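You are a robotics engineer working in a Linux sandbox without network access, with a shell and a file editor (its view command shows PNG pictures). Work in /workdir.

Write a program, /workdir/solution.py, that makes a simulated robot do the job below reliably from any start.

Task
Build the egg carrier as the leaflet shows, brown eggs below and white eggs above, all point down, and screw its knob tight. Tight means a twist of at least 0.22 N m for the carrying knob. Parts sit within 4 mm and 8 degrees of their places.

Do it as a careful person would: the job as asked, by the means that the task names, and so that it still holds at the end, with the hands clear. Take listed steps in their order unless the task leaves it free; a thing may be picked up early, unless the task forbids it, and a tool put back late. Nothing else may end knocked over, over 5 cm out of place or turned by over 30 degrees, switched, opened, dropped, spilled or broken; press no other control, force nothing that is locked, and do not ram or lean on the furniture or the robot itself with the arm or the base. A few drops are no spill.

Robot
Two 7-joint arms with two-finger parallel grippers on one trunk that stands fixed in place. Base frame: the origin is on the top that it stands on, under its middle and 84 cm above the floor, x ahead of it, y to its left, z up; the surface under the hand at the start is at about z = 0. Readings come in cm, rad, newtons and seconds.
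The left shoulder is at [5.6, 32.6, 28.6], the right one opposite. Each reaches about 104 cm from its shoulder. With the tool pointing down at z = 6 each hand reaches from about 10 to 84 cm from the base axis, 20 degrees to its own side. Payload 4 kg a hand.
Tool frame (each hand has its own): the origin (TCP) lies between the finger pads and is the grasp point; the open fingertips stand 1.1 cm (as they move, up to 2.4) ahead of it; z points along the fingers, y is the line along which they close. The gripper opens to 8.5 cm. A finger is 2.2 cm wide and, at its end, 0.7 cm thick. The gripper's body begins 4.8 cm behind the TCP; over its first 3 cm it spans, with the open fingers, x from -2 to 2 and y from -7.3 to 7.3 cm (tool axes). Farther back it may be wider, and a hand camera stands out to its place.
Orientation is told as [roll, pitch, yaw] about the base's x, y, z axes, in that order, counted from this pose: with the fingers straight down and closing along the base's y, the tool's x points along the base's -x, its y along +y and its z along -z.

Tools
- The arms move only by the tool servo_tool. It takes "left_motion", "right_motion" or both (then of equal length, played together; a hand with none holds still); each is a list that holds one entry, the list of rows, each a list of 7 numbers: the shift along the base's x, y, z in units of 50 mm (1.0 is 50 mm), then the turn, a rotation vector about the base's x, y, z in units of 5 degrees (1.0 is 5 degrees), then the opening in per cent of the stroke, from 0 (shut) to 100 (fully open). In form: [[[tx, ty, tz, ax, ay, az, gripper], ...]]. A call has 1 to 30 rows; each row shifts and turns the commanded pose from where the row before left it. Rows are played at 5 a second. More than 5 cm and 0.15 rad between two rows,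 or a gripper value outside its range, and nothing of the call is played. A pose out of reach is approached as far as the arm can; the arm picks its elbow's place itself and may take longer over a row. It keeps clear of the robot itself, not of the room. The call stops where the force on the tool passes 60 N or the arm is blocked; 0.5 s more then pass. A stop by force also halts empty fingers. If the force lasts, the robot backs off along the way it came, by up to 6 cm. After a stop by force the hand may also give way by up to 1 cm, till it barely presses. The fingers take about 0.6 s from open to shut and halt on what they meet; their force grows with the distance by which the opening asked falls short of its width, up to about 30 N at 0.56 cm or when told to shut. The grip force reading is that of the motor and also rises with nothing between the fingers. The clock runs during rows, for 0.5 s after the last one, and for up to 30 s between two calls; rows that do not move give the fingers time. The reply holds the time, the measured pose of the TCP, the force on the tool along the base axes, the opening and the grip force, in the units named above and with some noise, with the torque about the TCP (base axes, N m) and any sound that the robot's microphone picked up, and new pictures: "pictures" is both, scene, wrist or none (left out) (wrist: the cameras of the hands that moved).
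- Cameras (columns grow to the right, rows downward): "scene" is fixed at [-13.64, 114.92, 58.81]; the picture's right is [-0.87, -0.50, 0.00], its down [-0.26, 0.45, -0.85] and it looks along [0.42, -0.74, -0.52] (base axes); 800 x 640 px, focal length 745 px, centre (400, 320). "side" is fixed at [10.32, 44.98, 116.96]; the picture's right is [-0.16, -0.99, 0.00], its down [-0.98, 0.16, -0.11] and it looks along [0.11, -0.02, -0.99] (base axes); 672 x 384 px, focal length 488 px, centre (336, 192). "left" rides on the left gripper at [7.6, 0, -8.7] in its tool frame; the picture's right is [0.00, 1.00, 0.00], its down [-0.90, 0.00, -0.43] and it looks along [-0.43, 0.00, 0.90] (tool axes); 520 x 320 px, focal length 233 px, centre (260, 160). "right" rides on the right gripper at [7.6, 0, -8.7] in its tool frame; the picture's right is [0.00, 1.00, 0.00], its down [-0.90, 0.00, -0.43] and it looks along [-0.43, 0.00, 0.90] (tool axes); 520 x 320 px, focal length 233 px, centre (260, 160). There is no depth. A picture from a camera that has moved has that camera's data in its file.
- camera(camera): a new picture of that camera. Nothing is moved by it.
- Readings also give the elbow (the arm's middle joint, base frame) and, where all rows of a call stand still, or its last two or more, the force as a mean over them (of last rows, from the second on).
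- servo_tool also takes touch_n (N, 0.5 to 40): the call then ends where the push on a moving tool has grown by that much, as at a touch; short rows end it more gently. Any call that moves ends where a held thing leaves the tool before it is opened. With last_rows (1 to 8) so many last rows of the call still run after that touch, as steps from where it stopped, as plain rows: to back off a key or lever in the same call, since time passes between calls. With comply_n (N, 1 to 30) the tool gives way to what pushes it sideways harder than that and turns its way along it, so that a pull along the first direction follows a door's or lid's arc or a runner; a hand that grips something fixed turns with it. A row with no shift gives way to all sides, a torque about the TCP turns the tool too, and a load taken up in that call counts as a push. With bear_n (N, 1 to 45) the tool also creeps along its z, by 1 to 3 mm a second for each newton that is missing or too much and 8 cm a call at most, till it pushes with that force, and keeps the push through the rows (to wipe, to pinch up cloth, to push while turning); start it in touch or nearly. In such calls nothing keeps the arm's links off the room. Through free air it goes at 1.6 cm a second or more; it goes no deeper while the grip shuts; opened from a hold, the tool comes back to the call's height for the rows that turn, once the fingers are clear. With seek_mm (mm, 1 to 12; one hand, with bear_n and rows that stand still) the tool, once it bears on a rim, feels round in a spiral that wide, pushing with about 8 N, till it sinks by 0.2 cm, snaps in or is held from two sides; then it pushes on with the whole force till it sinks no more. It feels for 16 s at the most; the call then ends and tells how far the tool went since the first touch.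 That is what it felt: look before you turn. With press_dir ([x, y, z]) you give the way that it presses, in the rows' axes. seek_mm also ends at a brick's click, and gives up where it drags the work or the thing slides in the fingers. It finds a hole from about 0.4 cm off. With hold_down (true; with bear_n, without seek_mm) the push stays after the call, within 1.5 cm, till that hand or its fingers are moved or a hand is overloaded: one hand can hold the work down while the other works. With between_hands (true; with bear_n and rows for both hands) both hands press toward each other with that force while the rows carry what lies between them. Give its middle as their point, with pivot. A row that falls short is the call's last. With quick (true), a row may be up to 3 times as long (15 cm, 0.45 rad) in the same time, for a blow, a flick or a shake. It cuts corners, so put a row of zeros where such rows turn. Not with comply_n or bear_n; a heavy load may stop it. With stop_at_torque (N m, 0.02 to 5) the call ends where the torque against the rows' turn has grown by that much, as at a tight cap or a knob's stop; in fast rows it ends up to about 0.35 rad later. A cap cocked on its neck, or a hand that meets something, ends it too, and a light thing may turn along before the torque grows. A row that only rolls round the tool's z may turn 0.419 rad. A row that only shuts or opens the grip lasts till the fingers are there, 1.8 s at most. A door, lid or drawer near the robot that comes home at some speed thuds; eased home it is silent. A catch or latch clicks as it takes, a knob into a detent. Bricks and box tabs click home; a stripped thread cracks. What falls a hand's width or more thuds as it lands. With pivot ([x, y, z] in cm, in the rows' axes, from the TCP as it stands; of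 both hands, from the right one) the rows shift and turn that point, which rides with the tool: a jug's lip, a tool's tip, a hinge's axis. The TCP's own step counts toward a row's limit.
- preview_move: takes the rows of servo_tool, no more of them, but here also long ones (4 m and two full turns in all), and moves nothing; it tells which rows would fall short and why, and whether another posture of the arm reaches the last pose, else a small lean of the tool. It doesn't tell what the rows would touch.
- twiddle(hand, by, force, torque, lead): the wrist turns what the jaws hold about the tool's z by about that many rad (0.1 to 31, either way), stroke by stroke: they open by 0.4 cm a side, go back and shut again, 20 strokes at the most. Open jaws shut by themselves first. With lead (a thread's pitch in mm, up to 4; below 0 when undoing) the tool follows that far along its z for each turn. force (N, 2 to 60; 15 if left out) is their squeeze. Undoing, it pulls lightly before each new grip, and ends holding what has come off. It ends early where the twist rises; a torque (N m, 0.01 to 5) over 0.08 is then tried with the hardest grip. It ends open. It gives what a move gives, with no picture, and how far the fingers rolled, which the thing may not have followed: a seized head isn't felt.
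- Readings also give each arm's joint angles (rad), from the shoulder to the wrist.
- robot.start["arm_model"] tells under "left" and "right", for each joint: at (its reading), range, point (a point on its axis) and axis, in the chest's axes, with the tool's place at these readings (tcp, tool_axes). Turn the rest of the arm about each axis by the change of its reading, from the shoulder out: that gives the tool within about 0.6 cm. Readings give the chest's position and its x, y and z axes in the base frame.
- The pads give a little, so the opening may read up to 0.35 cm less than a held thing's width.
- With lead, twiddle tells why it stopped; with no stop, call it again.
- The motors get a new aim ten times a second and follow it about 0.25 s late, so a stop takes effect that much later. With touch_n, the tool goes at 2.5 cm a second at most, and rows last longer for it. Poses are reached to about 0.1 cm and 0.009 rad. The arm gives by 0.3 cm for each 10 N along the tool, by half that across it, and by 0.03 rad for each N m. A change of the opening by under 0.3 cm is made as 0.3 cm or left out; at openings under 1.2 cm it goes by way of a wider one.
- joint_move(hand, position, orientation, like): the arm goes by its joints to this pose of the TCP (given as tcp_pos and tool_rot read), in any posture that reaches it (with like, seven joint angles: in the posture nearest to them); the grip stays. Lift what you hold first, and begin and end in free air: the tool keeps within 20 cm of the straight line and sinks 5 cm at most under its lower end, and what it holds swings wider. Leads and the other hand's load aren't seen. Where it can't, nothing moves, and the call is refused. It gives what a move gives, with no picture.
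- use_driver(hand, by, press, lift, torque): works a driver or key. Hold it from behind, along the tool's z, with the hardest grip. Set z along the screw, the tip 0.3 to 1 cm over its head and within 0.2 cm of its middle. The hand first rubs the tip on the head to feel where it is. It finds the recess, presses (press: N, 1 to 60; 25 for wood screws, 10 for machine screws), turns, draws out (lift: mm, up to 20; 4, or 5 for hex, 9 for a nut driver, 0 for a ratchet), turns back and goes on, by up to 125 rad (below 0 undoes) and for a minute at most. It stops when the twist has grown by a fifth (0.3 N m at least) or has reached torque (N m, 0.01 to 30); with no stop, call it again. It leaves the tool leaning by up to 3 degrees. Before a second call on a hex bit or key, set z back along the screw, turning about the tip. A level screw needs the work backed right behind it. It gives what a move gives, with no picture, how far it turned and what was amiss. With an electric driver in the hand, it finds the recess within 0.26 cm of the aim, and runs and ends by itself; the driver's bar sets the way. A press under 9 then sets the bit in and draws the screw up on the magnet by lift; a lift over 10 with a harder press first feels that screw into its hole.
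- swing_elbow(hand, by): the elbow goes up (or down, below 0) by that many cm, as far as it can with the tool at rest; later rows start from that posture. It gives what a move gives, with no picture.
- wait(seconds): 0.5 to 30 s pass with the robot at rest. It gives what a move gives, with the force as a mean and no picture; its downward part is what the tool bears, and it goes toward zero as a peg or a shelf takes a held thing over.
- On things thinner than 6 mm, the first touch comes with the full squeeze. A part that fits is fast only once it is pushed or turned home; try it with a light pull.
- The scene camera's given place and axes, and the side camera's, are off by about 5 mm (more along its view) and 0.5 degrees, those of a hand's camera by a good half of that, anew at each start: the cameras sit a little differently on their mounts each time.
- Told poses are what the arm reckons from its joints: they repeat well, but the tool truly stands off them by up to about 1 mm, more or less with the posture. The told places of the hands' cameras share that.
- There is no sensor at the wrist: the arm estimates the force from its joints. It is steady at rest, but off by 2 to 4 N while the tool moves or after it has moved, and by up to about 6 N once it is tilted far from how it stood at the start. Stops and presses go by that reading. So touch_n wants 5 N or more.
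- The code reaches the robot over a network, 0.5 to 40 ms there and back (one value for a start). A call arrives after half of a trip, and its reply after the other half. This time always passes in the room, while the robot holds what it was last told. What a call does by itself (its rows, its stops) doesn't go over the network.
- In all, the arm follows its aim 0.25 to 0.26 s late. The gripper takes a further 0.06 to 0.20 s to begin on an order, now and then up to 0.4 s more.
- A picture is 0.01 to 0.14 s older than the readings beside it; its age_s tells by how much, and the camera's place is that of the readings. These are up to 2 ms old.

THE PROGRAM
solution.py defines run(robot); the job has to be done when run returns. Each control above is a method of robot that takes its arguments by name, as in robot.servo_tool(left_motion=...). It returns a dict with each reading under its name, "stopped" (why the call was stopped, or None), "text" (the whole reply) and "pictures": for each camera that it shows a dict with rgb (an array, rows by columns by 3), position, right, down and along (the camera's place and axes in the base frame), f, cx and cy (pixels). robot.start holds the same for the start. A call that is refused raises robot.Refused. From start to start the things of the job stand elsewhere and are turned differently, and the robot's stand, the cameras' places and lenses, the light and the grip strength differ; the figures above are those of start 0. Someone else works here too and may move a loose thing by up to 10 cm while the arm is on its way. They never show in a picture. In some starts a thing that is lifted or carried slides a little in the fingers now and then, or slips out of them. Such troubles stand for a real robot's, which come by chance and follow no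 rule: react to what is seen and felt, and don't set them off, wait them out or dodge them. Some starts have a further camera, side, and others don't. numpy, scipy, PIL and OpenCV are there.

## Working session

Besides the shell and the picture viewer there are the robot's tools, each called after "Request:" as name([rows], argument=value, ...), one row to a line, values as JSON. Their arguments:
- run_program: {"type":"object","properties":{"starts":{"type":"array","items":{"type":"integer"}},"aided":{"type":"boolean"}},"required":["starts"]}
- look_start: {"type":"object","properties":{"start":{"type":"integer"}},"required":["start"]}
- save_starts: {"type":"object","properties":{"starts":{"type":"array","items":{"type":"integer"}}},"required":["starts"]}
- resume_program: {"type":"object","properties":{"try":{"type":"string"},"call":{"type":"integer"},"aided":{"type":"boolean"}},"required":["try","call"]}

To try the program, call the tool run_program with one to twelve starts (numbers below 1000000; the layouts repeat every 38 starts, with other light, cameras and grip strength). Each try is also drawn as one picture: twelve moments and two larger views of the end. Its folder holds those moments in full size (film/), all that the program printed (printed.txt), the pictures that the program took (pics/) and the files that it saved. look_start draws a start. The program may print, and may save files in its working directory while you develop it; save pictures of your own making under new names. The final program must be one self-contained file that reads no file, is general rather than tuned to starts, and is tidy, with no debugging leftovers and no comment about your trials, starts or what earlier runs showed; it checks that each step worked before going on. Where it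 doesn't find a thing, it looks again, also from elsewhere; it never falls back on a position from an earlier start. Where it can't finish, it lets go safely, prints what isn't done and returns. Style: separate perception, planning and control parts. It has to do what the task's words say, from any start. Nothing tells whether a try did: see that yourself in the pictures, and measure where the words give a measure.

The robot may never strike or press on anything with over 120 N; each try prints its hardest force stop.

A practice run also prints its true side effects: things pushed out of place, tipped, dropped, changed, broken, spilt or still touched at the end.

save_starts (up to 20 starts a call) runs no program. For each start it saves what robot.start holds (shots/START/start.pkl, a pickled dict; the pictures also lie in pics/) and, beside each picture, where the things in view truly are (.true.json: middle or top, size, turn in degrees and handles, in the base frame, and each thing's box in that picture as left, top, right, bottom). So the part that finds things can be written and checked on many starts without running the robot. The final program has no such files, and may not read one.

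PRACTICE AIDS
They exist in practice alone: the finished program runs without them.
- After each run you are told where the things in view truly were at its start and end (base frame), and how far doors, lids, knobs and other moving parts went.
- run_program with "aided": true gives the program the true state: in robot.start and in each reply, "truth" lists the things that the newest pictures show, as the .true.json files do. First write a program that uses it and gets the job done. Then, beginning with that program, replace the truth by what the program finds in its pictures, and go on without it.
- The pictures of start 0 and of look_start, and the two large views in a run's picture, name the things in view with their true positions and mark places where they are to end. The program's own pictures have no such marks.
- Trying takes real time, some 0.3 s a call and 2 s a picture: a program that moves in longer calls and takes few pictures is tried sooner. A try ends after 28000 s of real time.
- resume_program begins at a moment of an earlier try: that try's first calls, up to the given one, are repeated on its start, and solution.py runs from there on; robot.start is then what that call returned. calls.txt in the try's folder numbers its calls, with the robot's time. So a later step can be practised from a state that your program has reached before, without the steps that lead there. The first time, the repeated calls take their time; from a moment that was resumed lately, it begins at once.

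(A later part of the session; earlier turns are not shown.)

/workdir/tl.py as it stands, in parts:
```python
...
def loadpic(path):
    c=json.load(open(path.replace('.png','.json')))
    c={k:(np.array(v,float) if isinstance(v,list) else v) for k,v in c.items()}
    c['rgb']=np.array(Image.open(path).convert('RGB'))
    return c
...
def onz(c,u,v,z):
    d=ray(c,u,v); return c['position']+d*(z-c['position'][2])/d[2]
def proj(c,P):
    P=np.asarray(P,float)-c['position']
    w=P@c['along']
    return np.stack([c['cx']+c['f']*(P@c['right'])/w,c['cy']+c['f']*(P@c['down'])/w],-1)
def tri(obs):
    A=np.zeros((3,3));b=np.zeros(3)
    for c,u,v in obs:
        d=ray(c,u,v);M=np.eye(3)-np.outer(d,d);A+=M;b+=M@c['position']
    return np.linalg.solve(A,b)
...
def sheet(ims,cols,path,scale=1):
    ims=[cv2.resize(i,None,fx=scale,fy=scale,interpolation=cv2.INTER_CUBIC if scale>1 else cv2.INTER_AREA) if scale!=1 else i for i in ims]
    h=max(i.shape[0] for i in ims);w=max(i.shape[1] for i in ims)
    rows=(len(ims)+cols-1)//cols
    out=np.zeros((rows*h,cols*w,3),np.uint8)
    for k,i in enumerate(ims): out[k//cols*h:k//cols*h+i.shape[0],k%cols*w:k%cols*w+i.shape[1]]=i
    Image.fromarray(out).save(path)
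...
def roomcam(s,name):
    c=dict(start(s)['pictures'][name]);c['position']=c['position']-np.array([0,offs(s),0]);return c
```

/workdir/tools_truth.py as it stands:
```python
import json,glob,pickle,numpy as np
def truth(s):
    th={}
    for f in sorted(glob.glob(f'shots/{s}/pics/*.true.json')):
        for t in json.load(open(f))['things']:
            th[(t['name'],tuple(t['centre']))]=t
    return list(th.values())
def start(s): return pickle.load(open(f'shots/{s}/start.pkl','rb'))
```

View /workdir/view/a.png

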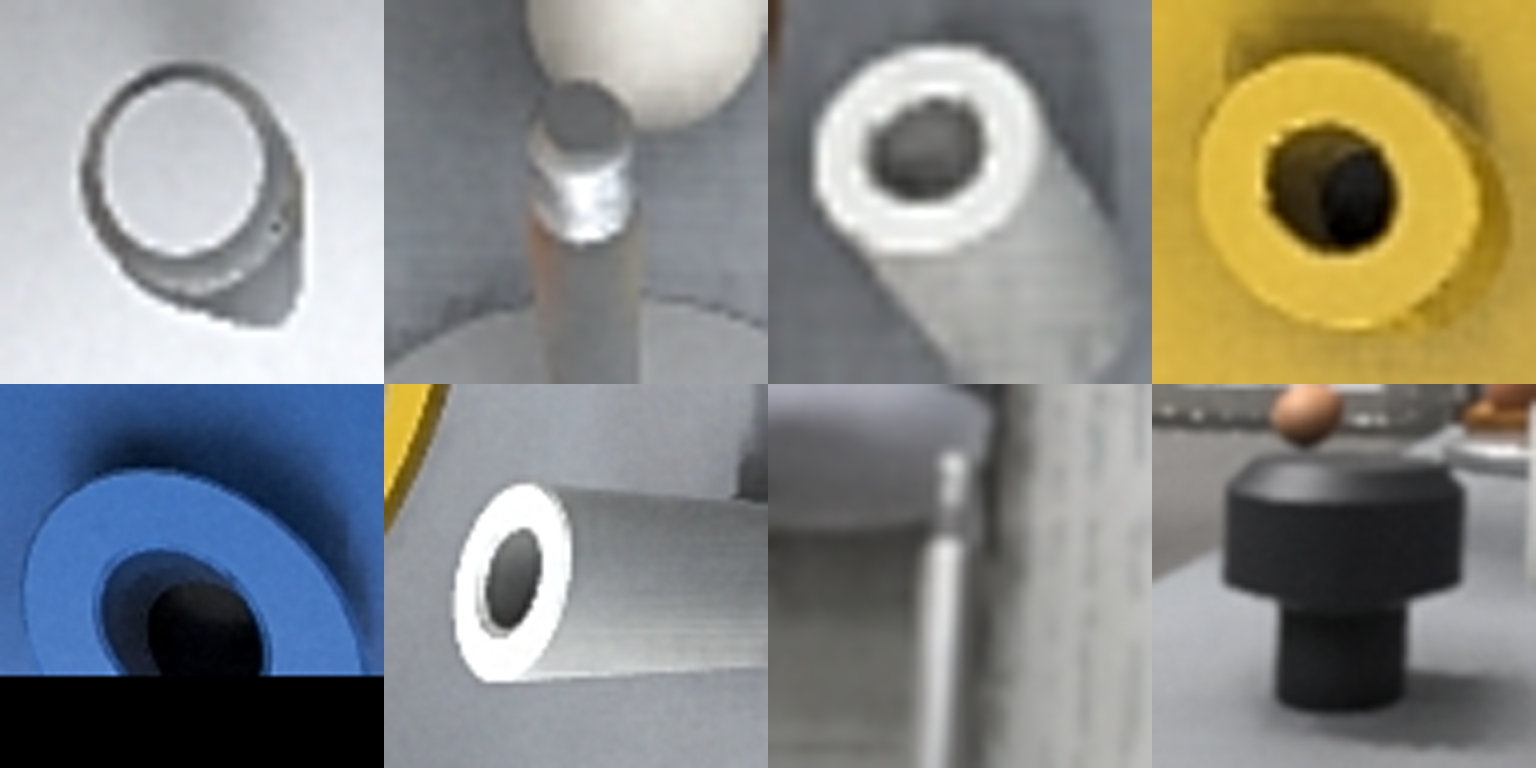

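```bash
cd /workdir; cat > kin_t.py <<'E'
import numpy as np,re
from tl import *
from scipy.spatial.transform import Rotation as Rot
np.set_printoptions(precision=3,suppress=True,linewidth=160)
M=start(0)['arm_model']
def fk(m,q):
    R=np.eye(3);t=np.zeros(3);P=[];A=[]
    for i in range(7):
        a=np.array(m['axis'][i]);a/=np.linalg.norm(a);p=np.array(m['point'][i])+[0,0,28.6]
        P.append(R@p+t);A.append(R@a)
        r=Rot.from_rotvec(a*(q[i]-m['at'][i])).as_matrix()
        t=t+R@(p-r@p);R=R@r
    return R@(np.array(m['tcp'])+[0,0,28.6])+t,R@np.array(m['tool_axes']).T,np.array(P),np.array(A)
def jac(m,q):
    p,R,P,A=fk(m,q);return p,R,np.vstack([np.cross(A,p-P).T/100,A.T])
if __name__=='__main__':
  for side in ('left','right'):
    p,R,P,A=fk(M[side],np.zeros(7));print(side,p,R,P,A,sep='\n')
  for run in ('003','004'):
    prev={}
    for line in open(f'runs/{run}_start0/printed.txt'):
        m=re.match(r'(left|right) go (\[.*?\]) err (\[.*?\]) (\[.*?\]) q (\[.*?\])',line)
        if not m: continue
        side=m[1];q=np.array(eval(m[5]));f=lambda s:np.array(s.strip('[]').split(),float)
        p1,R1,_,_=fk(M[side],q)
        q0=prev.get(side,np.array(M[side]['at']));prev[side]=q
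        p0,R0,_,_=fk(M[side],q0);w=Rot.from_matrix(R1@R0.T).as_rotvec();x=q0.copy()
        for s in np.linspace(0,1,41)[1:]:
            for _ in range(2):
                p,R,J=jac(M[side],x)
                e=np.r_[(p0+(p1-p0)*s-p)/100,Rot.from_matrix(Rot.from_rotvec(w*s).as_matrix()@R0@R.T).as_rotvec()]
                x=x+np.linalg.pinv(J)@e
        n=np.linalg.svd(J)[2][-1]
        print(side,'fkerr',(p1-f(m[2])-f(m[3])).round(2),'move',np.linalg.norm(q-q0).round(2),'dev',(q-x).round(2))
E
python3 kin_t.py
```

```text
left
[  6.017  32.861 133.071]
[[-1.  0.  0.]
 [-0. -1. -0.]
 [ 0. -0.  1.]]
[[  6.     33.     15.77 ]
 [  5.996  33.538  28.6  ]
 [  6.005  34.177  49.637]
 [  6.004  33.539  70.681]
 [  6.012  32.891  91.524]
 [  6.007  32.882 102.121]
 [  6.011  32.866 118.871]]
[[ 0.  0. -1.]
 [ 0.  1.  0.]
 [ 0. -0.  1.]
 [ 0.  1.  0.]
 [ 0. -0.  1.]
 [-0.  1.  0.]
 [ 0. -0.  1.]]
right
[  6.009 -32.863 133.069]
[[-1.  0.  0.]
 [-0. -1.  0.]
 [ 0.  0.  1.]]
[[  6.    -33.     15.77 ]
 [  6.002 -33.542  28.6  ]
 [  5.995 -34.174  49.639]
 [  5.999 -33.533  70.681]
 [  6.003 -32.903  91.522]
 [  6.001 -32.883 102.119]
 [  6.008 -32.863 118.869]]
[[ 0.  0.  1.]
 [-0.  1.  0.]
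 [-0.  0. -1.]
 [-0.  1. -0.]
 [-0. -0. -1.]
 [-0.  1. -0.]
 [-0. -0. -1.]]
right fkerr [ 0.02 -0.02  0.02] move 1.13 dev [-0.06  0.   -0.06 -0.   -0.    0.    0.  ]
left fkerr [-0.01 -0.03  0.02] move 1.34 dev [ 0.    0.01 -0.01 -0.    0.   -0.01 -0.  ]
left fkerr [ 0.02 -0.03  0.06] move 0.73 dev [ 0.    0.01 -0.   -0.    0.   -0.01 -0.  ]
left fkerr [0.01 0.06 0.03] move 0.66 dev [-0.   -0.    0.    0.   -0.    0.01  0.  ]
left fkerr [0.02 0.02 0.03] move 0.49 dev [ 0.    0.   -0.   -0.    0.   -0.01  0.  ]
left fkerr [0.01 0.02 0.04] move 0.77 dev [ 0.    0.   -0.   -0.   -0.   -0.01  0.  ]
left fkerr [-0.01 -0.06 -0.02] move 0.7 dev [ 0.  0. -0. -0. -0. -0.  0.]
left fkerr [ 0.01 -0.03 -0.01] move 0.63 dev [ 0.    0.01 -0.   -0.    0.   -0.01 -0.  ]
left fkerr [ 0.01 -0.03 -0.  ] move 0.57 dev [-0.   -0.    0.    0.   -0.    0.01  0.  ]
left fkerr [-0.03 -0.04  0.01] move 0.55 dev [ 0.  0. -0. -0.  0. -0. -0.]
left fkerr [-0.01 -0.    0.03] move 0.85 dev [ 0.03  0.04 -0.04 -0.    0.02 -0.04 -0.04]
left fkerr [-0.03  0.04  0.03] move 0.2 dev [ 0.  0. -0. -0.  0. -0. -0.]
left fkerr [0.02 0.03 0.03] move 0.2 dev [-0. -0.  0.  0. -0.  0.  0.]
left fkerr [-0.    0.02  0.02] move 1.3 dev [ 0.  0. -0. -0.  0. -0. -0.]
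left fkerr [ 0.05  0.01 -0.02] move 0.31 dev [-0.  0. -0. -0.  0. -0. -0.]
left fkerr [0.   0.02 0.02] move 0.04 dev [ 0. -0.  0. -0. -0.  0.  0.]
left fkerr [-0.02 -0.01  0.05] move 0.04 dev [ 0. -0.  0. -0. -0.  0.  0.]
right fkerr [0.01 0.04 0.04] move 1.14 dev [-0.06  0.   -0.05 -0.   -0.   -0.    0.01]
left fkerr [-0.05  0.02  0.03] move 0.29 dev [ 0.  0. -0. -0.  0. -0. -0.]
left fkerr [0.   0.02 0.01] move 0.54 dev [ 0.  0. -0. -0.  0. -0. -0.]
left fkerr [-0.01 -0.    0.04] move 0.18 dev [-0. -0.  0.  0. -0.  0.  0.]
left fkerr [-0.02 -0.    0.03] move 0.06 dev [-0. -0.  0.  0. -0.  0.  0.]
left fkerr [-0.04 -0.05 -0.  ] move 0.27 dev [ 0. -0.  0. -0. -0.  0.  0.]
left fkerr [-0.04 -0.03 -0.02] move 0.46 dev [ 0.  0. -0. -0.  0. -0. -0.]
left fkerr [-0.03 -0.03  0.03] move 0.64 dev [ 0.01 -0.07  0.09 -0.   -0.04  0.06  0.08]
left fkerr [-0.02 -0.04 -0.01] move 1.49 dev [ 0.01  0.01 -0.01 -0.    0.01 -0.01 -0.01]
left fkerr [0.02 0.04 0.04] move 0.71 dev [-0. -0.  0.  0. -0.  0.  0.]
left fkerr [0.03 0.01 0.04] move 0.4 dev [-0.   -0.01  0.01  0.   -0.    0.01  0.  ]
left fkerr [0.02 0.01 0.03] move 1.02 dev [ 0.  0. -0. -0.  0. -0. -0.]
left fkerr [-0.    0.01  0.05] move 0.33 dev [-0.   -0.    0.01  0.   -0.    0.01  0.  ]
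left fkerr [-0.01  0.01  0.01] move 0.43 dev [ 0.    0.01 -0.01 -0.    0.   -0.01 -0.  ]
left fkerr [-0.04  0.01  0.01] move 0.22 dev [ 0.  0. -0. -0.  0. -0. -0.]
left fkerr [0.02 0.   0.04] move 0.29 dev [-0.   -0.01  0.01  0.   -0.    0.01  0.  ]
left fkerr [-0.05 -0.    0.01] move 0.37 dev [ 0.  0. -0. -0.  0. -0. -0.]
left fkerr [-0.02 -0.04  0.08] move 0.17 dev [ 0.  0. -0. -0.  0. -0. -0.]
left fkerr [0.01 0.   0.04] move 0.57 dev [ 0.  0. -0. -0.  0. -0. -0.]
left fkerr [ 0.03 -0.03  0.02] move 1.21 dev [-0.   -0.    0.    0.   -0.    0.    0.01]
left fkerr [ 0.04 -0.01  0.06] move 1.14 dev [-0. -0.  0.  0. -0.  0.  0.]
right fkerr [ 0.01 -0.01  0.06] move 0.65 dev [-0.01  0.   -0.02 -0.    0.    0.   -0.  ]
right fkerr [-0.03 -0.03  0.02] move 3.04 dev [-1.03  1.03 -2.08 -0.03  2.86 -0.21 -2.97]
right fkerr [-0.01  0.01 -0.01] move 1.5 dev [ 0.   -0.07  0.07  0.    0.07 -0.06 -0.1 ]
right fkerr [ 0.   -0.01  0.  ] move 0.31 dev [-0. -0.  0. -0.  0. -0. -0.]
right fkerr [0.01 0.01 0.01] move 1.41 dev [ 0.02 -0.49  0.48  0.   -0.05 -0.06 -0.67]
right fkerr [-0.03  0.02 -0.01] move 0.8 dev [ 0.19 -0.34  0.44  0.01 -0.01 -0.05 -0.53]
```

```bash
cd /workdir; cat > room_t.py <<'E'
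from tl import *
np.set_printoptions(precision=1,suppress=True)
s0=roomcam(0,'scene');s6=roomcam(6,'scene');s8=roomcam(8,'scene');d3=roomcam(3,'side');d29=roomcam(29,'side');s4=roomcam(4,'scene');s10=roomcam(10,'scene');s2=roomcam(2,'scene');s3=roomcam(3,'scene')
print('leaf TL',tri([(s0,115,152),(s8,209,229),(s6,182,217),(s3,159,189)]))
print('leaf TR',tri([(s0,308,83),(s8,382,211),(s4,189,82),(s10,163,112)]))
print('ketchup top',tri([(s0,407,98),(s8,459,227),(s4,308,94),(s10,256,130)]))
print('spray top',tri([(s8,410,206),(s4,245,61),(s10,190,97)]))
print('canister top',tri([(s0,91,262),(s8,165,307),(s6,150,297),(s3,141,306)]),onz(s8,121,308,16),onz(s8,208,306,16))
print('jug top',tri([(s0,453,124),(s8,506,263),(s4,352,120),(s10,295,161)]))
print('pan',onz(d3,588,126,10),onz(d3,588,242,10),tri([(s4,400,134),(s10,345,180)]),tri([(s4,541,133),(s10,481,182)]))
print('wall',onz(s0,0,385,0),onz(s8,60,421,0))
print('table corner',onz(s8,488,622,0),onz(s8,22,432,0),onz(d3,119,375,0))
print('fridge',tri([(d3,0,178),(d29,345,75)]),onz(d3,134,180,-84),onz(d3,0,178,60))
print('pole base',onz(s0,692,278,2),tri([(s0,714,214),(s8,717,329),(s6,712,314)]),tri([(s0,800,40),(s8,800,105),(s6,797,20)]))
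print('R shelf end',tri([(s6,615,81),(s8,590,115)]))
E
python3 room_t.py; python3 -c "
from tl import *
a=start(6)['pictures']['scene']['rgb'][0:330,150:450]
b=start(5)['pictures']['scene']['rgb'][0:330,60:360]
sheet([a,b],2,'view/a.png',2.6)
"
```

```text
leaf TL [65.3 52.4 27.2]
leaf TR [64.5 10.6 27.1]
ketchup top [52.2 -0.  23.6]
spray top [60.1  6.4 28.8]
canister top [60.7 63.5 17.2] [69.1 66.4 16. ] [60.  57.3 16. ]
jug top [ 49.8 -14.1  15.8]
pan [ 45.3 -20.8  10. ] [ 20.1 -19.3  10. ] [ 43.3 -22.   11.9] [ 19.4 -44.9   7.4]
wall [71.6 72.2  0. ] [72.2 76.1  0. ]
table corner [-7.4 82.6  0. ] [72.  82.1  0. ] [-8.9 83.6  0. ]
fridge [ 18.5  28.2 132.8] [ 46.7 114.  -84. ] [27.9 74.7 60. ]
pole base [-2.1  0.2  2. ] [-2.3  5.9 13.4] [-14.8  34.8  48.1]
R shelf end [-30.4 113.9  44.3]
```

View /workdir/view/a.png

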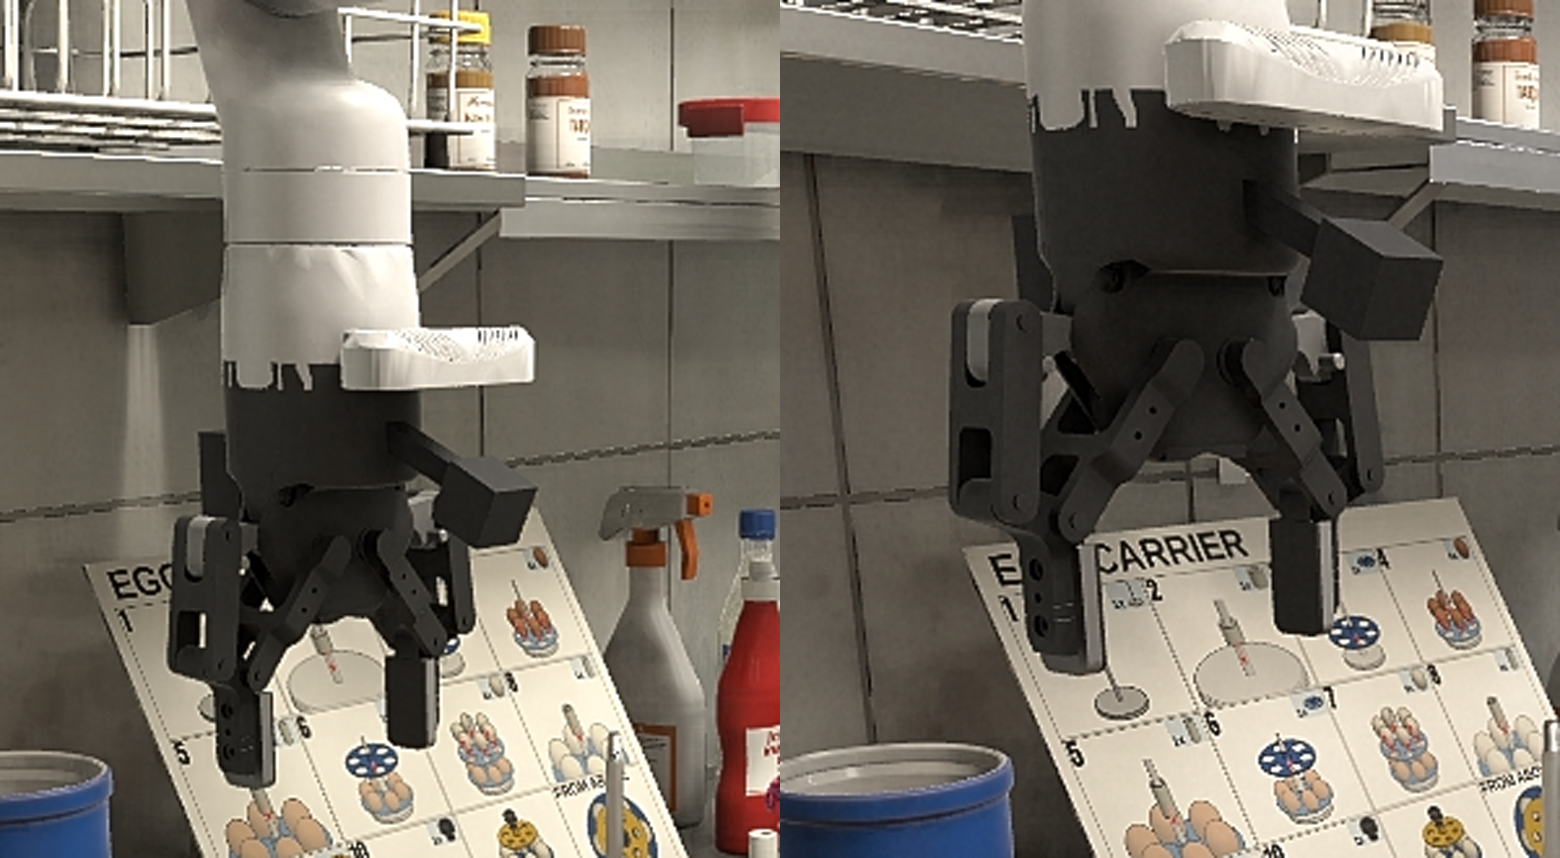

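```bash
mkdir -p /workdir/src; cd /workdir; cat > src/a_head.py <<'E'
"""Builds the egg carrier of the leaflet with two arms and their hand cameras.

The file has five parts: models (parts, robot, kitchen), perception, planning,
control, and the job itself.  Lengths are in cm, in the robot's base frame.
"""
from dataclasses import dataclass, field, replace

import cv2
import numpy as np
from scipy.spatial.transform import Rotation

X, Y, UP = np.eye(3)
TOOL_DOWN = np.diag([-1.0, 1.0, -1.0])


def unit(v):
    v = np.asarray(v, float)
    return v / np.maximum(np.linalg.norm(v, axis=-1, keepdims=True), 1e-12)


def length(v):
    return np.sqrt((np.asarray(v, float) ** 2).sum(-1))


def turn(rotvec):
    return Rotation.from_rotvec(rotvec).as_matrix()


def turn_between(a, b):
    """Rotation vector(s) that take the orientation a to the orientation b."""
    return Rotation.from_matrix(b @ np.swapaxes(a, -1, -2)).as_rotvec()


def spin(degrees):
    """Rotation(s) about the vertical."""
    return turn(np.multiply.outer(np.radians(degrees), UP))


def upright_to(axis):
    """The least rotation that takes the vertical to this axis."""
    normal = np.cross(UP, axis)
    if length(normal) < 1e-9:
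        return np.eye(3) if axis[2] > 0 else turn(np.pi * X)
    return turn(unit(normal) * np.arctan2(length(normal), axis[2]))


def angle(a, b):
    """Angle between two directions, in degrees."""
    return np.degrees(np.arccos(np.clip((unit(a) * unit(b)).sum(-1), -1, 1)))


def tool_axes(heading, tilt):
    """Tool orientation(s): turned by heading about the vertical, and tilted about the
    closing line so that the camera sinks (tilt > 0) or rises (tilt < 0).  In degrees."""
    return spin(heading) @ turn(np.multiply.outer(-np.radians(tilt), Y)) @ TOOL_DOWN


def circle(radius, z=0.0, n=48, centre=(0.0, 0.0)):
    a = np.arange(n) * 2 * np.pi / n
    return np.stack([centre[0] + radius * np.cos(a), centre[1] + radius * np.sin(a), np.full(n, z)], 1)
E
cat > src/c_robot.py <<'E'
# =============================================================================
# Models: the robot
# =============================================================================

FULL_OPENING = 8.53
CAMERA_AT = np.array([7.6, 0.0, -8.7])
CAMERA_LOOKS = unit([-0.43, 0.0, 0.90])


def finger_advance(opening):
    """How much farther ahead the fingers stand at this opening than when fully open."""
    return np.sqrt(5.75 ** 2 - (3.7 - (FULL_OPENING - opening) / 2) ** 2) - 4.4


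def finger_tip(opening):
    return 1.1 + finger_advance(opening)


def finger_pads(opening):
    """Points on the two finger ends, in the tool frame."""
    tip, inner = finger_tip(opening), opening / 2
    return np.array([(x, side * y, tip - back, 0.0) for side in (-1, 1) for y in (inner, inner + 0.75)
                     for x in (-1.1, 0.0, 1.1) for back in (0.0, 0.9, 1.9, 3.0)])


def hand_balls(opening):
    """Balls (x, y, z, radius) that cover the hand behind its finger ends, in the tool frame."""
    advance, half = finger_advance(opening), opening / 2
    knuckle = np.array([half + 2.45, advance - 4.0])
    crank = np.array([6.2 - 0.21 * (FULL_OPENING - opening) / 2, -8.7 + 0.55 * (FULL_OPENING - opening) / 2])
    joint, pivot = np.array([half + 0.8, advance - 3.3]), np.array([1.3, -7.7])
    links = [(np.array([half + 0.7, advance - 1.6]), 0.6, 0.6), (joint, 1.3, 0.7)]
    links += [(joint + (pivot - joint) * t, 1.35, 0.65) for t in (0.25, 0.5, 0.75, 1.0)]
    links += [((joint + knuckle) / 2, 0.6, 0.8)]
    links += [(knuckle + (crank - knuckle) * t, 0.6, 0.85) for t in (0.0, 0.33, 0.67, 1.0)]
    balls = [(x * wide, side * y, z, r) for (y, z), wide, r in links for side in (-1, 1) for x in (-1, 1)]
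    balls += [(0, y, -8.2, 1.9) for y in (-2.3, 0, 2.3)]
    balls += [(x, y, -10.4, 1.3) for x, y, _ in circle(2.5, n=8)]
    balls += [(0, 0, z, 4.0) for z in (-13.0, -16.0, -19.0, -22.0)]
    balls += [(0, 0, -26.0, 5.0), (-3.0, 0, -11.5, 1.4)]
    balls += [(5.0, 0, -10.9, 1.1), (8.0, 0, -9.6, 2.0)]
    balls += [(5.6, y, -15.0, 1.8) for y in (-3.3, -1.1, 1.1, 3.3)]
    return np.array(balls, float)


def hand_body(opening):
    return np.vstack([finger_pads(opening), hand_balls(opening)])


def carried(balls, p, R):
    """Balls given in the tool frame, for the tool poses p, R: centres (n, m, 3)."""
    return p[:, None] + balls[:, :3] @ np.swapaxes(R, 1, 2)


class Chain:
    """Kinematics of one arm, for many postures at once."""

    LINK_BALLS = [(1, 3, 0.3, 5.8), (1, 3, 0.5, 5.6), (1, 3, 0.7, 5.8), (1, 3, 0.86, 6.0), (1, 3, 1.0, 6.8),
                  (3, 5, 0.22, 6.0), (3, 5, 0.42, 5.0), (3, 5, 0.62, 4.8), (3, 5, 0.82, 5.2), (3, 5, 1.0, 5.7)]

    def __init__(self, model, chest):
        R, shift, points, axes = np.eye(3), np.zeros(3), [], []
        for point, axis, at in zip(np.array(model["point"]), model["axis"], model["at"]):
            points.append(R @ point + shift)
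            axes.append(R @ axis)
            back = turn(-at * unit(axis))
            shift, R = shift + R @ (point - back @ point), R @ back
        points.append(R @ model["tcp"] + shift)
        self.base = points[0] + chest
        self.links = np.diff(points, axis=0)
        self.signs = np.sign(np.sum(axes, axis=1))
        self.low, self.high = np.array(model["range"]).T
        rise = self.links[:, 2]
        self.shoulder = self.base + rise[0] * UP
        self.upper, self.fore, self.hand = rise[1:3].sum(), rise[3:5].sum(), rise[5:7].sum()

    def frames(self, q):
        """Tool position, tool orientation, and a point and the direction of each joint's axis."""
        q = np.atleast_2d(q) * self.signs
        cos, sin = np.cos(q)[..., None], np.sin(q)[..., None]
        x, y, z, p = (np.tile(v, (len(q), 1)) for v in (X, Y, UP, self.base))
        points, axes = [], []
        for i, link in enumerate(self.links):
            c, s = cos[:, i], sin[:, i]
            points.append(p)
            axes.append((y if i % 2 else z) * self.signs[i])
            if i % 2:
                z, x = c * z + s * x, c * x - s * z
            else:
                x, y = c * x + s * y, c * y - s * x
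            p = p + x * link[0] + y * link[1] + z * link[2]
        return p, np.stack([-x, -y, z], 2), np.stack(points, 1), np.stack(axes, 1)

    def link_balls(self, points):
        centres = [points[:, a] + (points[:, b] - points[:, a]) * t for a, b, t, _ in self.LINK_BALLS]
        return np.stack(centres, 1), np.array([ball[3] for ball in self.LINK_BALLS])

    def track(self, q, p, R, steps=2):
        """Least joint motion from q to the poses p, R, as the servo does it; also the miss."""
        for step in range(steps + 1):
            now, axes_now, points, axes = self.frames(q)
            error = np.hstack([(p - now) / 100, 0.5 * np.cross(axes_now, R, axis=1).sum(2)])
            if step == steps:
                return q, length(error * [100, 100, 100, 30, 30, 30])
            J = np.concatenate([np.cross(axes, now[:, None] - points) / 100, axes], 2)
            gram = np.swapaxes(J, 1, 2) @ J + 1e-5 * np.eye(6)
            q = q + np.clip((J @ np.linalg.solve(gram, error[..., None]))[..., 0], -0.4, 0.4)

    def slack(self, q):
        """How far the nearest joint is from its end, in rad."""
        return np.minimum(q - self.low, self.high - q).min(-1)

    def postures(self, p, R, swivels=(-70, -45, -20, 0, 20, 45, 70), slack=0.04):
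        """All postures with the elbow at these swivel angles (0 is up) that reach the poses.
        Returns the index of the pose and the joint angles of each."""
        reach = p - self.hand * R[:, :, 2] - self.shoulder
        span = length(reach)
        index = np.repeat(np.flatnonzero((span > 23) & (span < self.upper + self.fore - 1.0)), len(swivels))
        swivel = np.radians(np.resize(swivels, len(index)))[:, None]
        span, along = span[index, None], unit(reach[index])
        aside = unit(np.cross(along, UP))
        out = np.cos(swivel) * np.cross(aside, along) + np.sin(swivel) * aside
        cos = (self.upper ** 2 + span ** 2 - self.fore ** 2) / (2 * self.upper * span)
        upper = cos * along + np.sqrt(1 - cos ** 2) * out
        fore = unit(span * along - self.upper * upper)
        hinge = unit(np.cross(upper, fore))
        first = np.stack([np.cross(hinge, upper), hinge, upper], 2)
        second = np.stack([np.cross(hinge, fore), hinge, fore], 1) @ (R[index] * [-1, -1, 1])
        bend = np.radians(angle(upper, fore))[:, None]
        q = np.vstack([np.hstack([a, bend, b]) for a in self._euler(first) for b in self._euler(second)])
        q, index = (q * self.signs + np.pi) % (2 * np.pi) - np.pi, np.tile(index, 4)
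        near = self.slack(q) > -0.05
        q, index = q[near], index[near]
        if len(q):
            q, miss = self.track(q, p[index], R[index], steps=3)
            good = (miss < 0.03) & (self.slack(q) > slack)
            q, index = q[good], index[good]
        return index, q

    @staticmethod
    def _euler(R):
        angles = np.stack([np.arctan2(R[:, 1, 2], R[:, 0, 2]), np.arccos(np.clip(R[:, 2, 2], -1, 1)),
                           np.arctan2(R[:, 2, 1], -R[:, 2, 0])], 1)
        return angles, angles * [1, -1, 1] + [np.pi, 0, np.pi]
E
cat > ov_t.py <<'E'
from tl import *
import time
exec(open('src/a_head.py').read());exec(open('src/c_robot.py').read())
ims=[]
for s,box in ((6,(150,0,800,450)),(5,(60,0,710,450))):
    d=start(s);c=d['pictures']['scene'];k=2
    im=cv2.resize(c['rgb'],None,fx=k,fy=k,interpolation=cv2.INTER_CUBIC)
    ch=Chain(d['arm_model']['left'],np.array(d['chest position']))
    p,R,P,A=ch.frames(d['left_joint angles']);print(p,d['left_tcp_pos'])
    hb=hand_body(8.53);C=carried(hb,p,R)[0];r=hb[:,3]
    C2,r2=ch.link_balls(P)
    for x,rr in zip(np.vstack([C,C2[0]]),np.r_[r,r2]):
        u=proj(c,x)*k;cv2.circle(im,tuple(u.astype(int)),max(1,int(k*rr*c['f']/((x-c['position'])@c['along']))),(0,255,0),1)
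    ims.append(im[box[1]*k:box[3]*k,box[0]*k:box[2]*k][:,:1000])
sheet(ims,2,'view/a.png')
t=time.time();H,T=np.meshgrid(np.arange(0,360,10),np.arange(-60,61,10));R=tool_axes(H.ravel(),T.ravel());i,q=ch.postures(np.tile([30,50,5.],(len(R),1)),R);print(len(R),len(set(i)),len(q),time.time()-t)
print(tool_axes(0,30)@CAMERA_AT)
E
python3 ov_t.py
```

```text
[[20.87198148 78.152387   25.80123418]] [20.87, 78.18, 25.86]
[[20.38043978 77.3652276  29.35911798]] [20.36, 77.36, 29.37]
468 360 7448 0.05453944206237793
[-10.93179307   0.           3.73442101]
```

View /workdir/view/a.png

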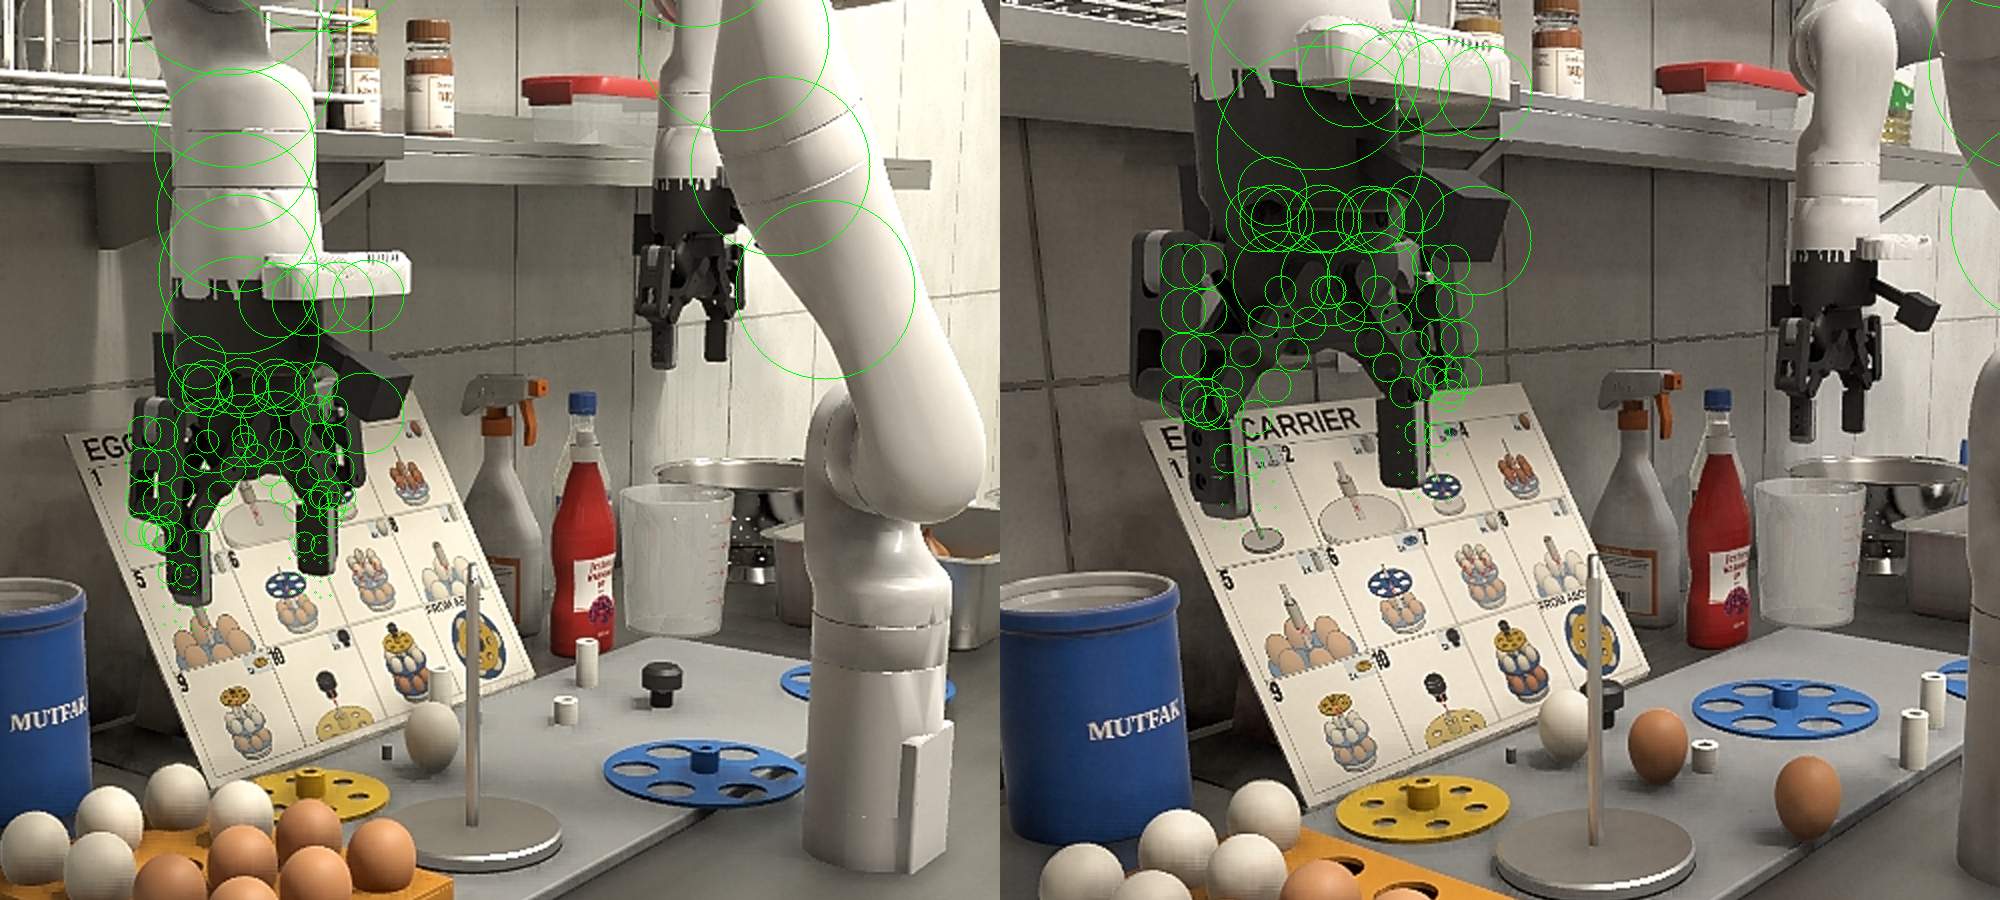

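```bash
cd /workdir; cat > meas.py <<'E'
from tl import *
from scipy.optimize import least_squares
exec(open('src/a_head.py').read())
np.set_printoptions(precision=3,suppress=True,linewidth=160)
def cyl(eye,r,z0,z1,centre=(0,0),n=40,hole=False,sides=True,only=None):
    ring=circle(r,0,n,centre);out=circle(1,0,n);tan=np.cross(UP,out)
    e=eye[:2]-centre;facing=(out[:,:2]@e>r)!=hole
    top=facing!=(eye[2]>z1);bot=facing!=(eye[2]<z0)
    if only=='top': top[:]=True;bot[:]=False;sides=False
    P=[ring[top]+z1*UP,ring[bot]+z0*UP];T=[tan[top],tan[bot]]
    rho=length(e)
    if sides and not hole and rho>r and z1-z0>1:
        for s in (-1,1):
            a=np.arctan2(e[1],e[0])+s*np.arccos(r/rho);z=np.linspace(z0,z1,int((z1-z0)/.3))[1:-1]
            P.append(np.stack([z*0+centre[0]+r*np.cos(a),z*0+centre[1]+r*np.sin(a),z],1));T.append(np.tile(UP,(len(z),1)))
    return np.vstack(P),np.vstack(T)
def eggline(eye,a,b,k,k2=0,n=48):
    t=np.linspace(0,np.pi,200);z=-a*np.cos(t);r=b*np.sin(t)*(1+k*z/a+k2*(z/a)**2)
    nz=-np.gradient(r);nr=np.gradient(z);m=np.hypot(nz,nr);nz/=m;nr/=m
    d=unit(eye);e=circle(1,0,n)@upright_to(d).T;s=np.full(n,2.4/length(eye))
    for _ in range(3):
        N=np.sqrt(1-s*s)[:,None]*e+s[:,None]*d
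        P=unit(N*[1,1,0])*np.interp(N[:,2],nz,r)[:,None]+np.interp(N[:,2],nz,z)[:,None]*UP
        s=(P*N).sum(1)/length(eye)
    return P,unit(np.cross(N,eye-P))
def cam(c,m):
    A=np.stack([c['right'],c['down'],c['along']],1)
    B=A@turn(m[3:]);return dict(c,position=c['position']+A@m[:3],right=B[:,0],down=B[:,1],along=B[:,2])
def edges(img,uv,n,L):
    s=np.arange(-L,L+.01,.5);pts=(uv[:,None]+n[:,None]*s[None,:,None]-.5).astype(np.float32)
    I=cv2.remap(img,pts[...,0],pts[...,1],cv2.INTER_LINEAR,borderMode=cv2.BORDER_REPLICATE)
    g=length(I[:,2:]-I[:,:-2]);s=s[1:-1]
    pk=(g[:,1:-1]>=g[:,2:])&(g[:,1:-1]>g[:,:-2])
    j=np.argmax(pk*g[:,1:-1]*np.exp(-(s[1:-1]/L*1.5)**2),1)+1;i=np.arange(len(j))
    a,b,c=g[i,j-1],g[i,j],g[i,j+1]
    return s[j]+.25*(a-c)/np.minimum(a-2*b+c,-1e-6),b*pk.any(1)
def free(uv):
    u,v=uv.T;return (u>3)&(u<517)&(v>3)&(v<317)&~((v>192)&(np.abs(u-260)>70))&(v<300)
def solve(pics,model,x0,prior,its=(6,4,3,2.5,2,2),draw=None):
    """model(x,cam,i)->list of (P,T) in world; x dict"""
    keys=list(x0);sizes=[np.size(x0[k]) for k in keys];v0=np.concatenate([np.ravel(x0[k]) for k in keys]).astype(float)
    sig=np.concatenate([np.broadcast_to(prior[k],(n,)) for k,n in zip(keys,sizes)])
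    un=lambda v:{k:(a if len(a)>1 else a[0]) for k,a in zip(keys,np.split(v,np.cumsum(sizes)[:-1]))}
    imgs=[cv2.GaussianBlur(c['rgb'].astype(np.float32),(0,0),.6) for c in pics]
    v=v0.copy()
    def pts(v,eyes=None):
        x=un(v);o=[]
        for i,c in enumerate(pics):
            m=x['m'+c.get('side','')].copy()
            if 'd%d'%i in x: m=m+x['d%d'%i]
            c=cam(c,m);r=model(x,c,i,eyes[i] if eyes else None);o.append((c,r))
        return o
    for L in its:
        base=pts(v);eyes=[b[1][2] for b in base];rows=[];res=[];W=[];info=[]
        for (c,(P,T,_)),img in zip(base,imgs):
            uv=proj(c,P);t=unit(proj(c,P+.01*T)-uv);n=np.stack([t[:,1],-t[:,0]],1)
            d,g=edges(img,uv,n,L);ok=free(uv)&(g>4)&((P-c['position'])@c['along']>1)
            info.append((uv,n,ok,d));res.append(d[ok]);W.append(np.minimum(g[ok]/15,1))
        res=np.concatenate(res);W=np.concatenate(W);J=[]
        for k in range(len(v)):
            h=sig[k]*1e-3;v2=v.copy();v2[k]+=h
            J.append(np.concatenate([((proj(c,r[0])-uv)*n).sum(1)[ok] for (c,r),(uv,n,ok,d) in zip(pts(v2,eyes),info)])/h)
        J=np.array(J).T;dv=np.zeros(len(v))
        for sc in (L/2,L/3,L/4,L/5):
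            w=W/(1+((res-J@dv)/sc)**2)**2/.4**2
            H=J.T@(J*w[:,None])+np.diag(sig**-2.);dv=np.linalg.solve(H,J.T@(w*res)+(v0-v)/sig**2)
        v+=dv
    print('median res',np.median(np.abs(res-J@dv)),len(res));sd=un(np.sqrt(np.diag(np.linalg.inv(H))))
    x=un(v)
    for k in x: print(k,np.round(x[k],3),'+-',np.round(sd[k],3))
    if draw:
        ims=[]
        for c,(uv,n,ok,d) in zip(pics,info):
            im=cv2.resize(c['rgb'],None,fx=1.2,fy=1.2)
            for p,e in zip(uv[ok],d[ok]): cv2.circle(im,tuple((p*1.2).astype(int)),1,(0,255,0) if abs(e)<.7 else (255,0,0),-1)
            ims.append(im)
        sheet(ims,3,draw)
    return x
E
cat > meas1.py <<'E'
from meas import *
pics=[loadpic(f'runs/004_start0/pics/{k:03d}_left.png') for k in (0,5,9,15,18,21,25,29)]+[loadpic(f'runs/003_start0/pics/{k:03d}_left.png') for k in (25,)]
print('lid',onz(pics[2],520-380,320-221,1.8),onz(pics[2],520-413,320-222,1.8),'sp2',tri([(pics[7],520-168,320-265),(pics[8],520-222,320-279)]))
def model(x,c,i,eyes):
    P=[];T=[];E=[]
    def add(p,R,f):
        e=eyes[len(E)] if eyes else (c['position']-p)@R
        E.append(e)
        for a,b in f(e): P.append(a@R.T+p);T.append(b@R.T)
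    def plate(d):
        return lambda e:[cyl(e,d[0],0,d[1],n=60)]+[cyl(e,d[3],0,d[1],h[:2],n=20,hole=True) for h in circle(d[2],0,6)]
    add(np.r_[x['pl'][:2],x['z']],spin(x['pl'][2]),plate(x['pd']))
    add(np.r_[x['li'][:2],x['z']],spin(x['li'][2]),plate(x['ld']))
    add(np.r_[x['li'][:2],x['z']],np.eye(3),lambda e:[cyl(e,x['lh'][0],0,x['lh'][1],only='top'),cyl(e,x['lh'][2],0,x['lh'][1],only='top',n=16)])
    add(np.r_[x['pl'][:2],x['z']],np.eye(3),lambda e:[cyl(e,x['ph'][0],0,x['ph'][1],only='top'),cyl(e,x['ph'][2],0,x['ph'][1],only='top',n=16)])
    for k in ('s1','s2'):
        add(np.r_[x[k][:2],x['z']],np.eye(3),lambda e:[cyl(e,x[k][2],0,x[k][3],only='top',n=24),cyl(e,x[k][4],0,x[k][3],only='top',n=16)])
    for k in ('e1','e2'):
        add(np.r_[x[k],x['ez']],np.eye(3),lambda e:[eggline(e,*x['ed'])])
    add(np.r_[x['b'][:2],x['z']],np.eye(3),lambda e:[cyl(e,x['b'][2],0,x['b'][3],only='top',n=60)])
    return np.vstack(P),np.vstack(T),E
x0=dict(m=np.zeros(6),z=1.4,pl=[38.5,16.5,90],pd=[7.8,.4,5.3,1.85],li=[32,36.4,0],ld=[5.8,.4,3.7,.8],lh=[1.2,2,.52],ph=[1.2,2.2,.52],s1=[36.3,58.5,1,4.2,.52],s2=[27.1,21.3,1,4.2,.52],e1=[46.4,51.1],e2=[37.8,50.8],ez=4.25,ed=[2.85,2.15,.1,0],b=[26.5,51,6,1])
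pr=dict(m=[.3]*3+[.006]*3,z=.03,pl=[.05,.05,3],pd=.3,li=[1,1,10],ld=.5,lh=.3,ph=.3,s1=[.05,.05,.2,.4,.2],s2=[1,1,.2,.5,.2],e1=.05,e2=.05,ez=.1,ed=[.1,.1,.1,.05],b=.5)
a=onz(pics[2],520-380,320-221,1.8);h=onz(pics[2],520-413,320-222,1.8)
hs=np.array([onz(pics[2],520-u/1.2+520,320-v/1.2,1.8) for u,v in ((1061,218),(1106,236),(1121,273),(1094,300),(1053,282),(1041,246))]);print(hs,hs.mean(0),length(hs-hs.mean(0)))
x0['li']=[*hs.mean(0)[:2],np.degrees(np.arctan2(*(hs[0]-hs.mean(0))[1::-1]))];x0['ld'][2]=length(hs-hs.mean(0)).mean()
x0['s2'][:2]=tri([(pics[7],520-168,320-265),(pics[8],520-222,320-279)])[:2]
for i in range(len(pics)): x0['d%d'%i]=np.zeros(6);pr['d%d'%i]=[.04]*3+[.001]*3
x=solve(pics,model,x0,pr,its=(9,7,6,4,3,2.5,2,2),draw='view/a.png')
E
python3 meas1.py
```

```text
lid [31.282 37.53   1.8  ] [31.172 33.882  1.8  ] sp2 [27.156 22.641  5.315]
[[35.924 38.403  1.8  ]
 [34.072 34.386  1.8  ]
 [30.577 33.922  1.8  ]
 [28.261 36.963  1.8  ]
 [29.786 40.306  1.8  ]
 [33.089 40.86   1.8  ]] [31.951 37.473  1.8  ] [4.08  3.745 3.808 3.725 3.566 3.572]
median res 0.1720708565683997 4024
m [-0.025  0.093  0.038 -0.001 -0.001  0.002] +- [0.031 0.033 0.038 0.001 0.001 0.001]
z 1.513 +- 0.025
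pl [38.48  16.482 90.124] +- [0.033 0.035 0.064]
pd [7.776 0.018 5.289 1.84 ] +- [0.009 0.011 0.006 0.004]
li [31.873 37.235  8.442] +- [0.027 0.026 0.06 ]
ld [5.785 0.05  3.595 0.806] +- [0.006 0.007 0.004 0.002]
lh [1.073 1.796 0.503] +- [0.003 0.007 0.004]
ph [1.062 1.79  0.509] +- [0.004 0.011 0.004]
s1 [36.383 58.62   0.777  3.864  0.775] +- [0.028 0.026 0.009 0.015 0.011]
s2 [27.29  22.626  0.985  3.79   0.497] +- [0.033 0.034 0.005 0.01  0.006]
e1 [46.363 51.054] +- [0.027 0.024]
e2 [37.763 50.734] +- [0.026 0.023]
ez 3.837 +- 0.027
ed [ 3.009  2.097  0.224 -0.086] +- [0.008 0.005 0.007 0.012]
b [26.99  51.436  6.058  0.537] +- [0.029 0.025 0.007 0.013]
d0 [ 0.036 -0.011  0.042 -0.001  0.    -0.   ] +- [0.028 0.03  0.023 0.001 0.001 0.   ]
d1 [ 0.049 -0.014 -0.029  0.     0.    -0.   ] +- [0.024 0.027 0.022 0.001 0.001 0.   ]
d2 [ 0.053 -0.015 -0.013  0.     0.     0.   ] +- [0.023 0.025 0.021 0.001 0.001 0.001]
d3 [-0.042  0.006 -0.028  0.    -0.    -0.   ] +- [0.022 0.021 0.018 0.001 0.001 0.001]
d4 [-0.044 -0.007 -0.024  0.     0.     0.   ] +- [0.019 0.02  0.02  0.001 0.001 0.001]
d5 [-0.032 -0.019 -0.011  0.    -0.     0.   ] +- [0.02  0.021 0.02  0.001 0.001 0.001]
d6 [-0.049  0.014  0.008  0.    -0.    -0.   ] +- [0.018 0.018 0.018 0.001 0.001 0.   ]
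d7 [-0.033  0.013 -0.003 -0.    -0.001 -0.   ] +- [0.02  0.021 0.019 0.001 0.    0.   ]
d8 [ 0.061  0.034  0.059 -0.001  0.     0.   ] +- [0.026 0.026 0.023 0.001 0.001 0.   ]
```

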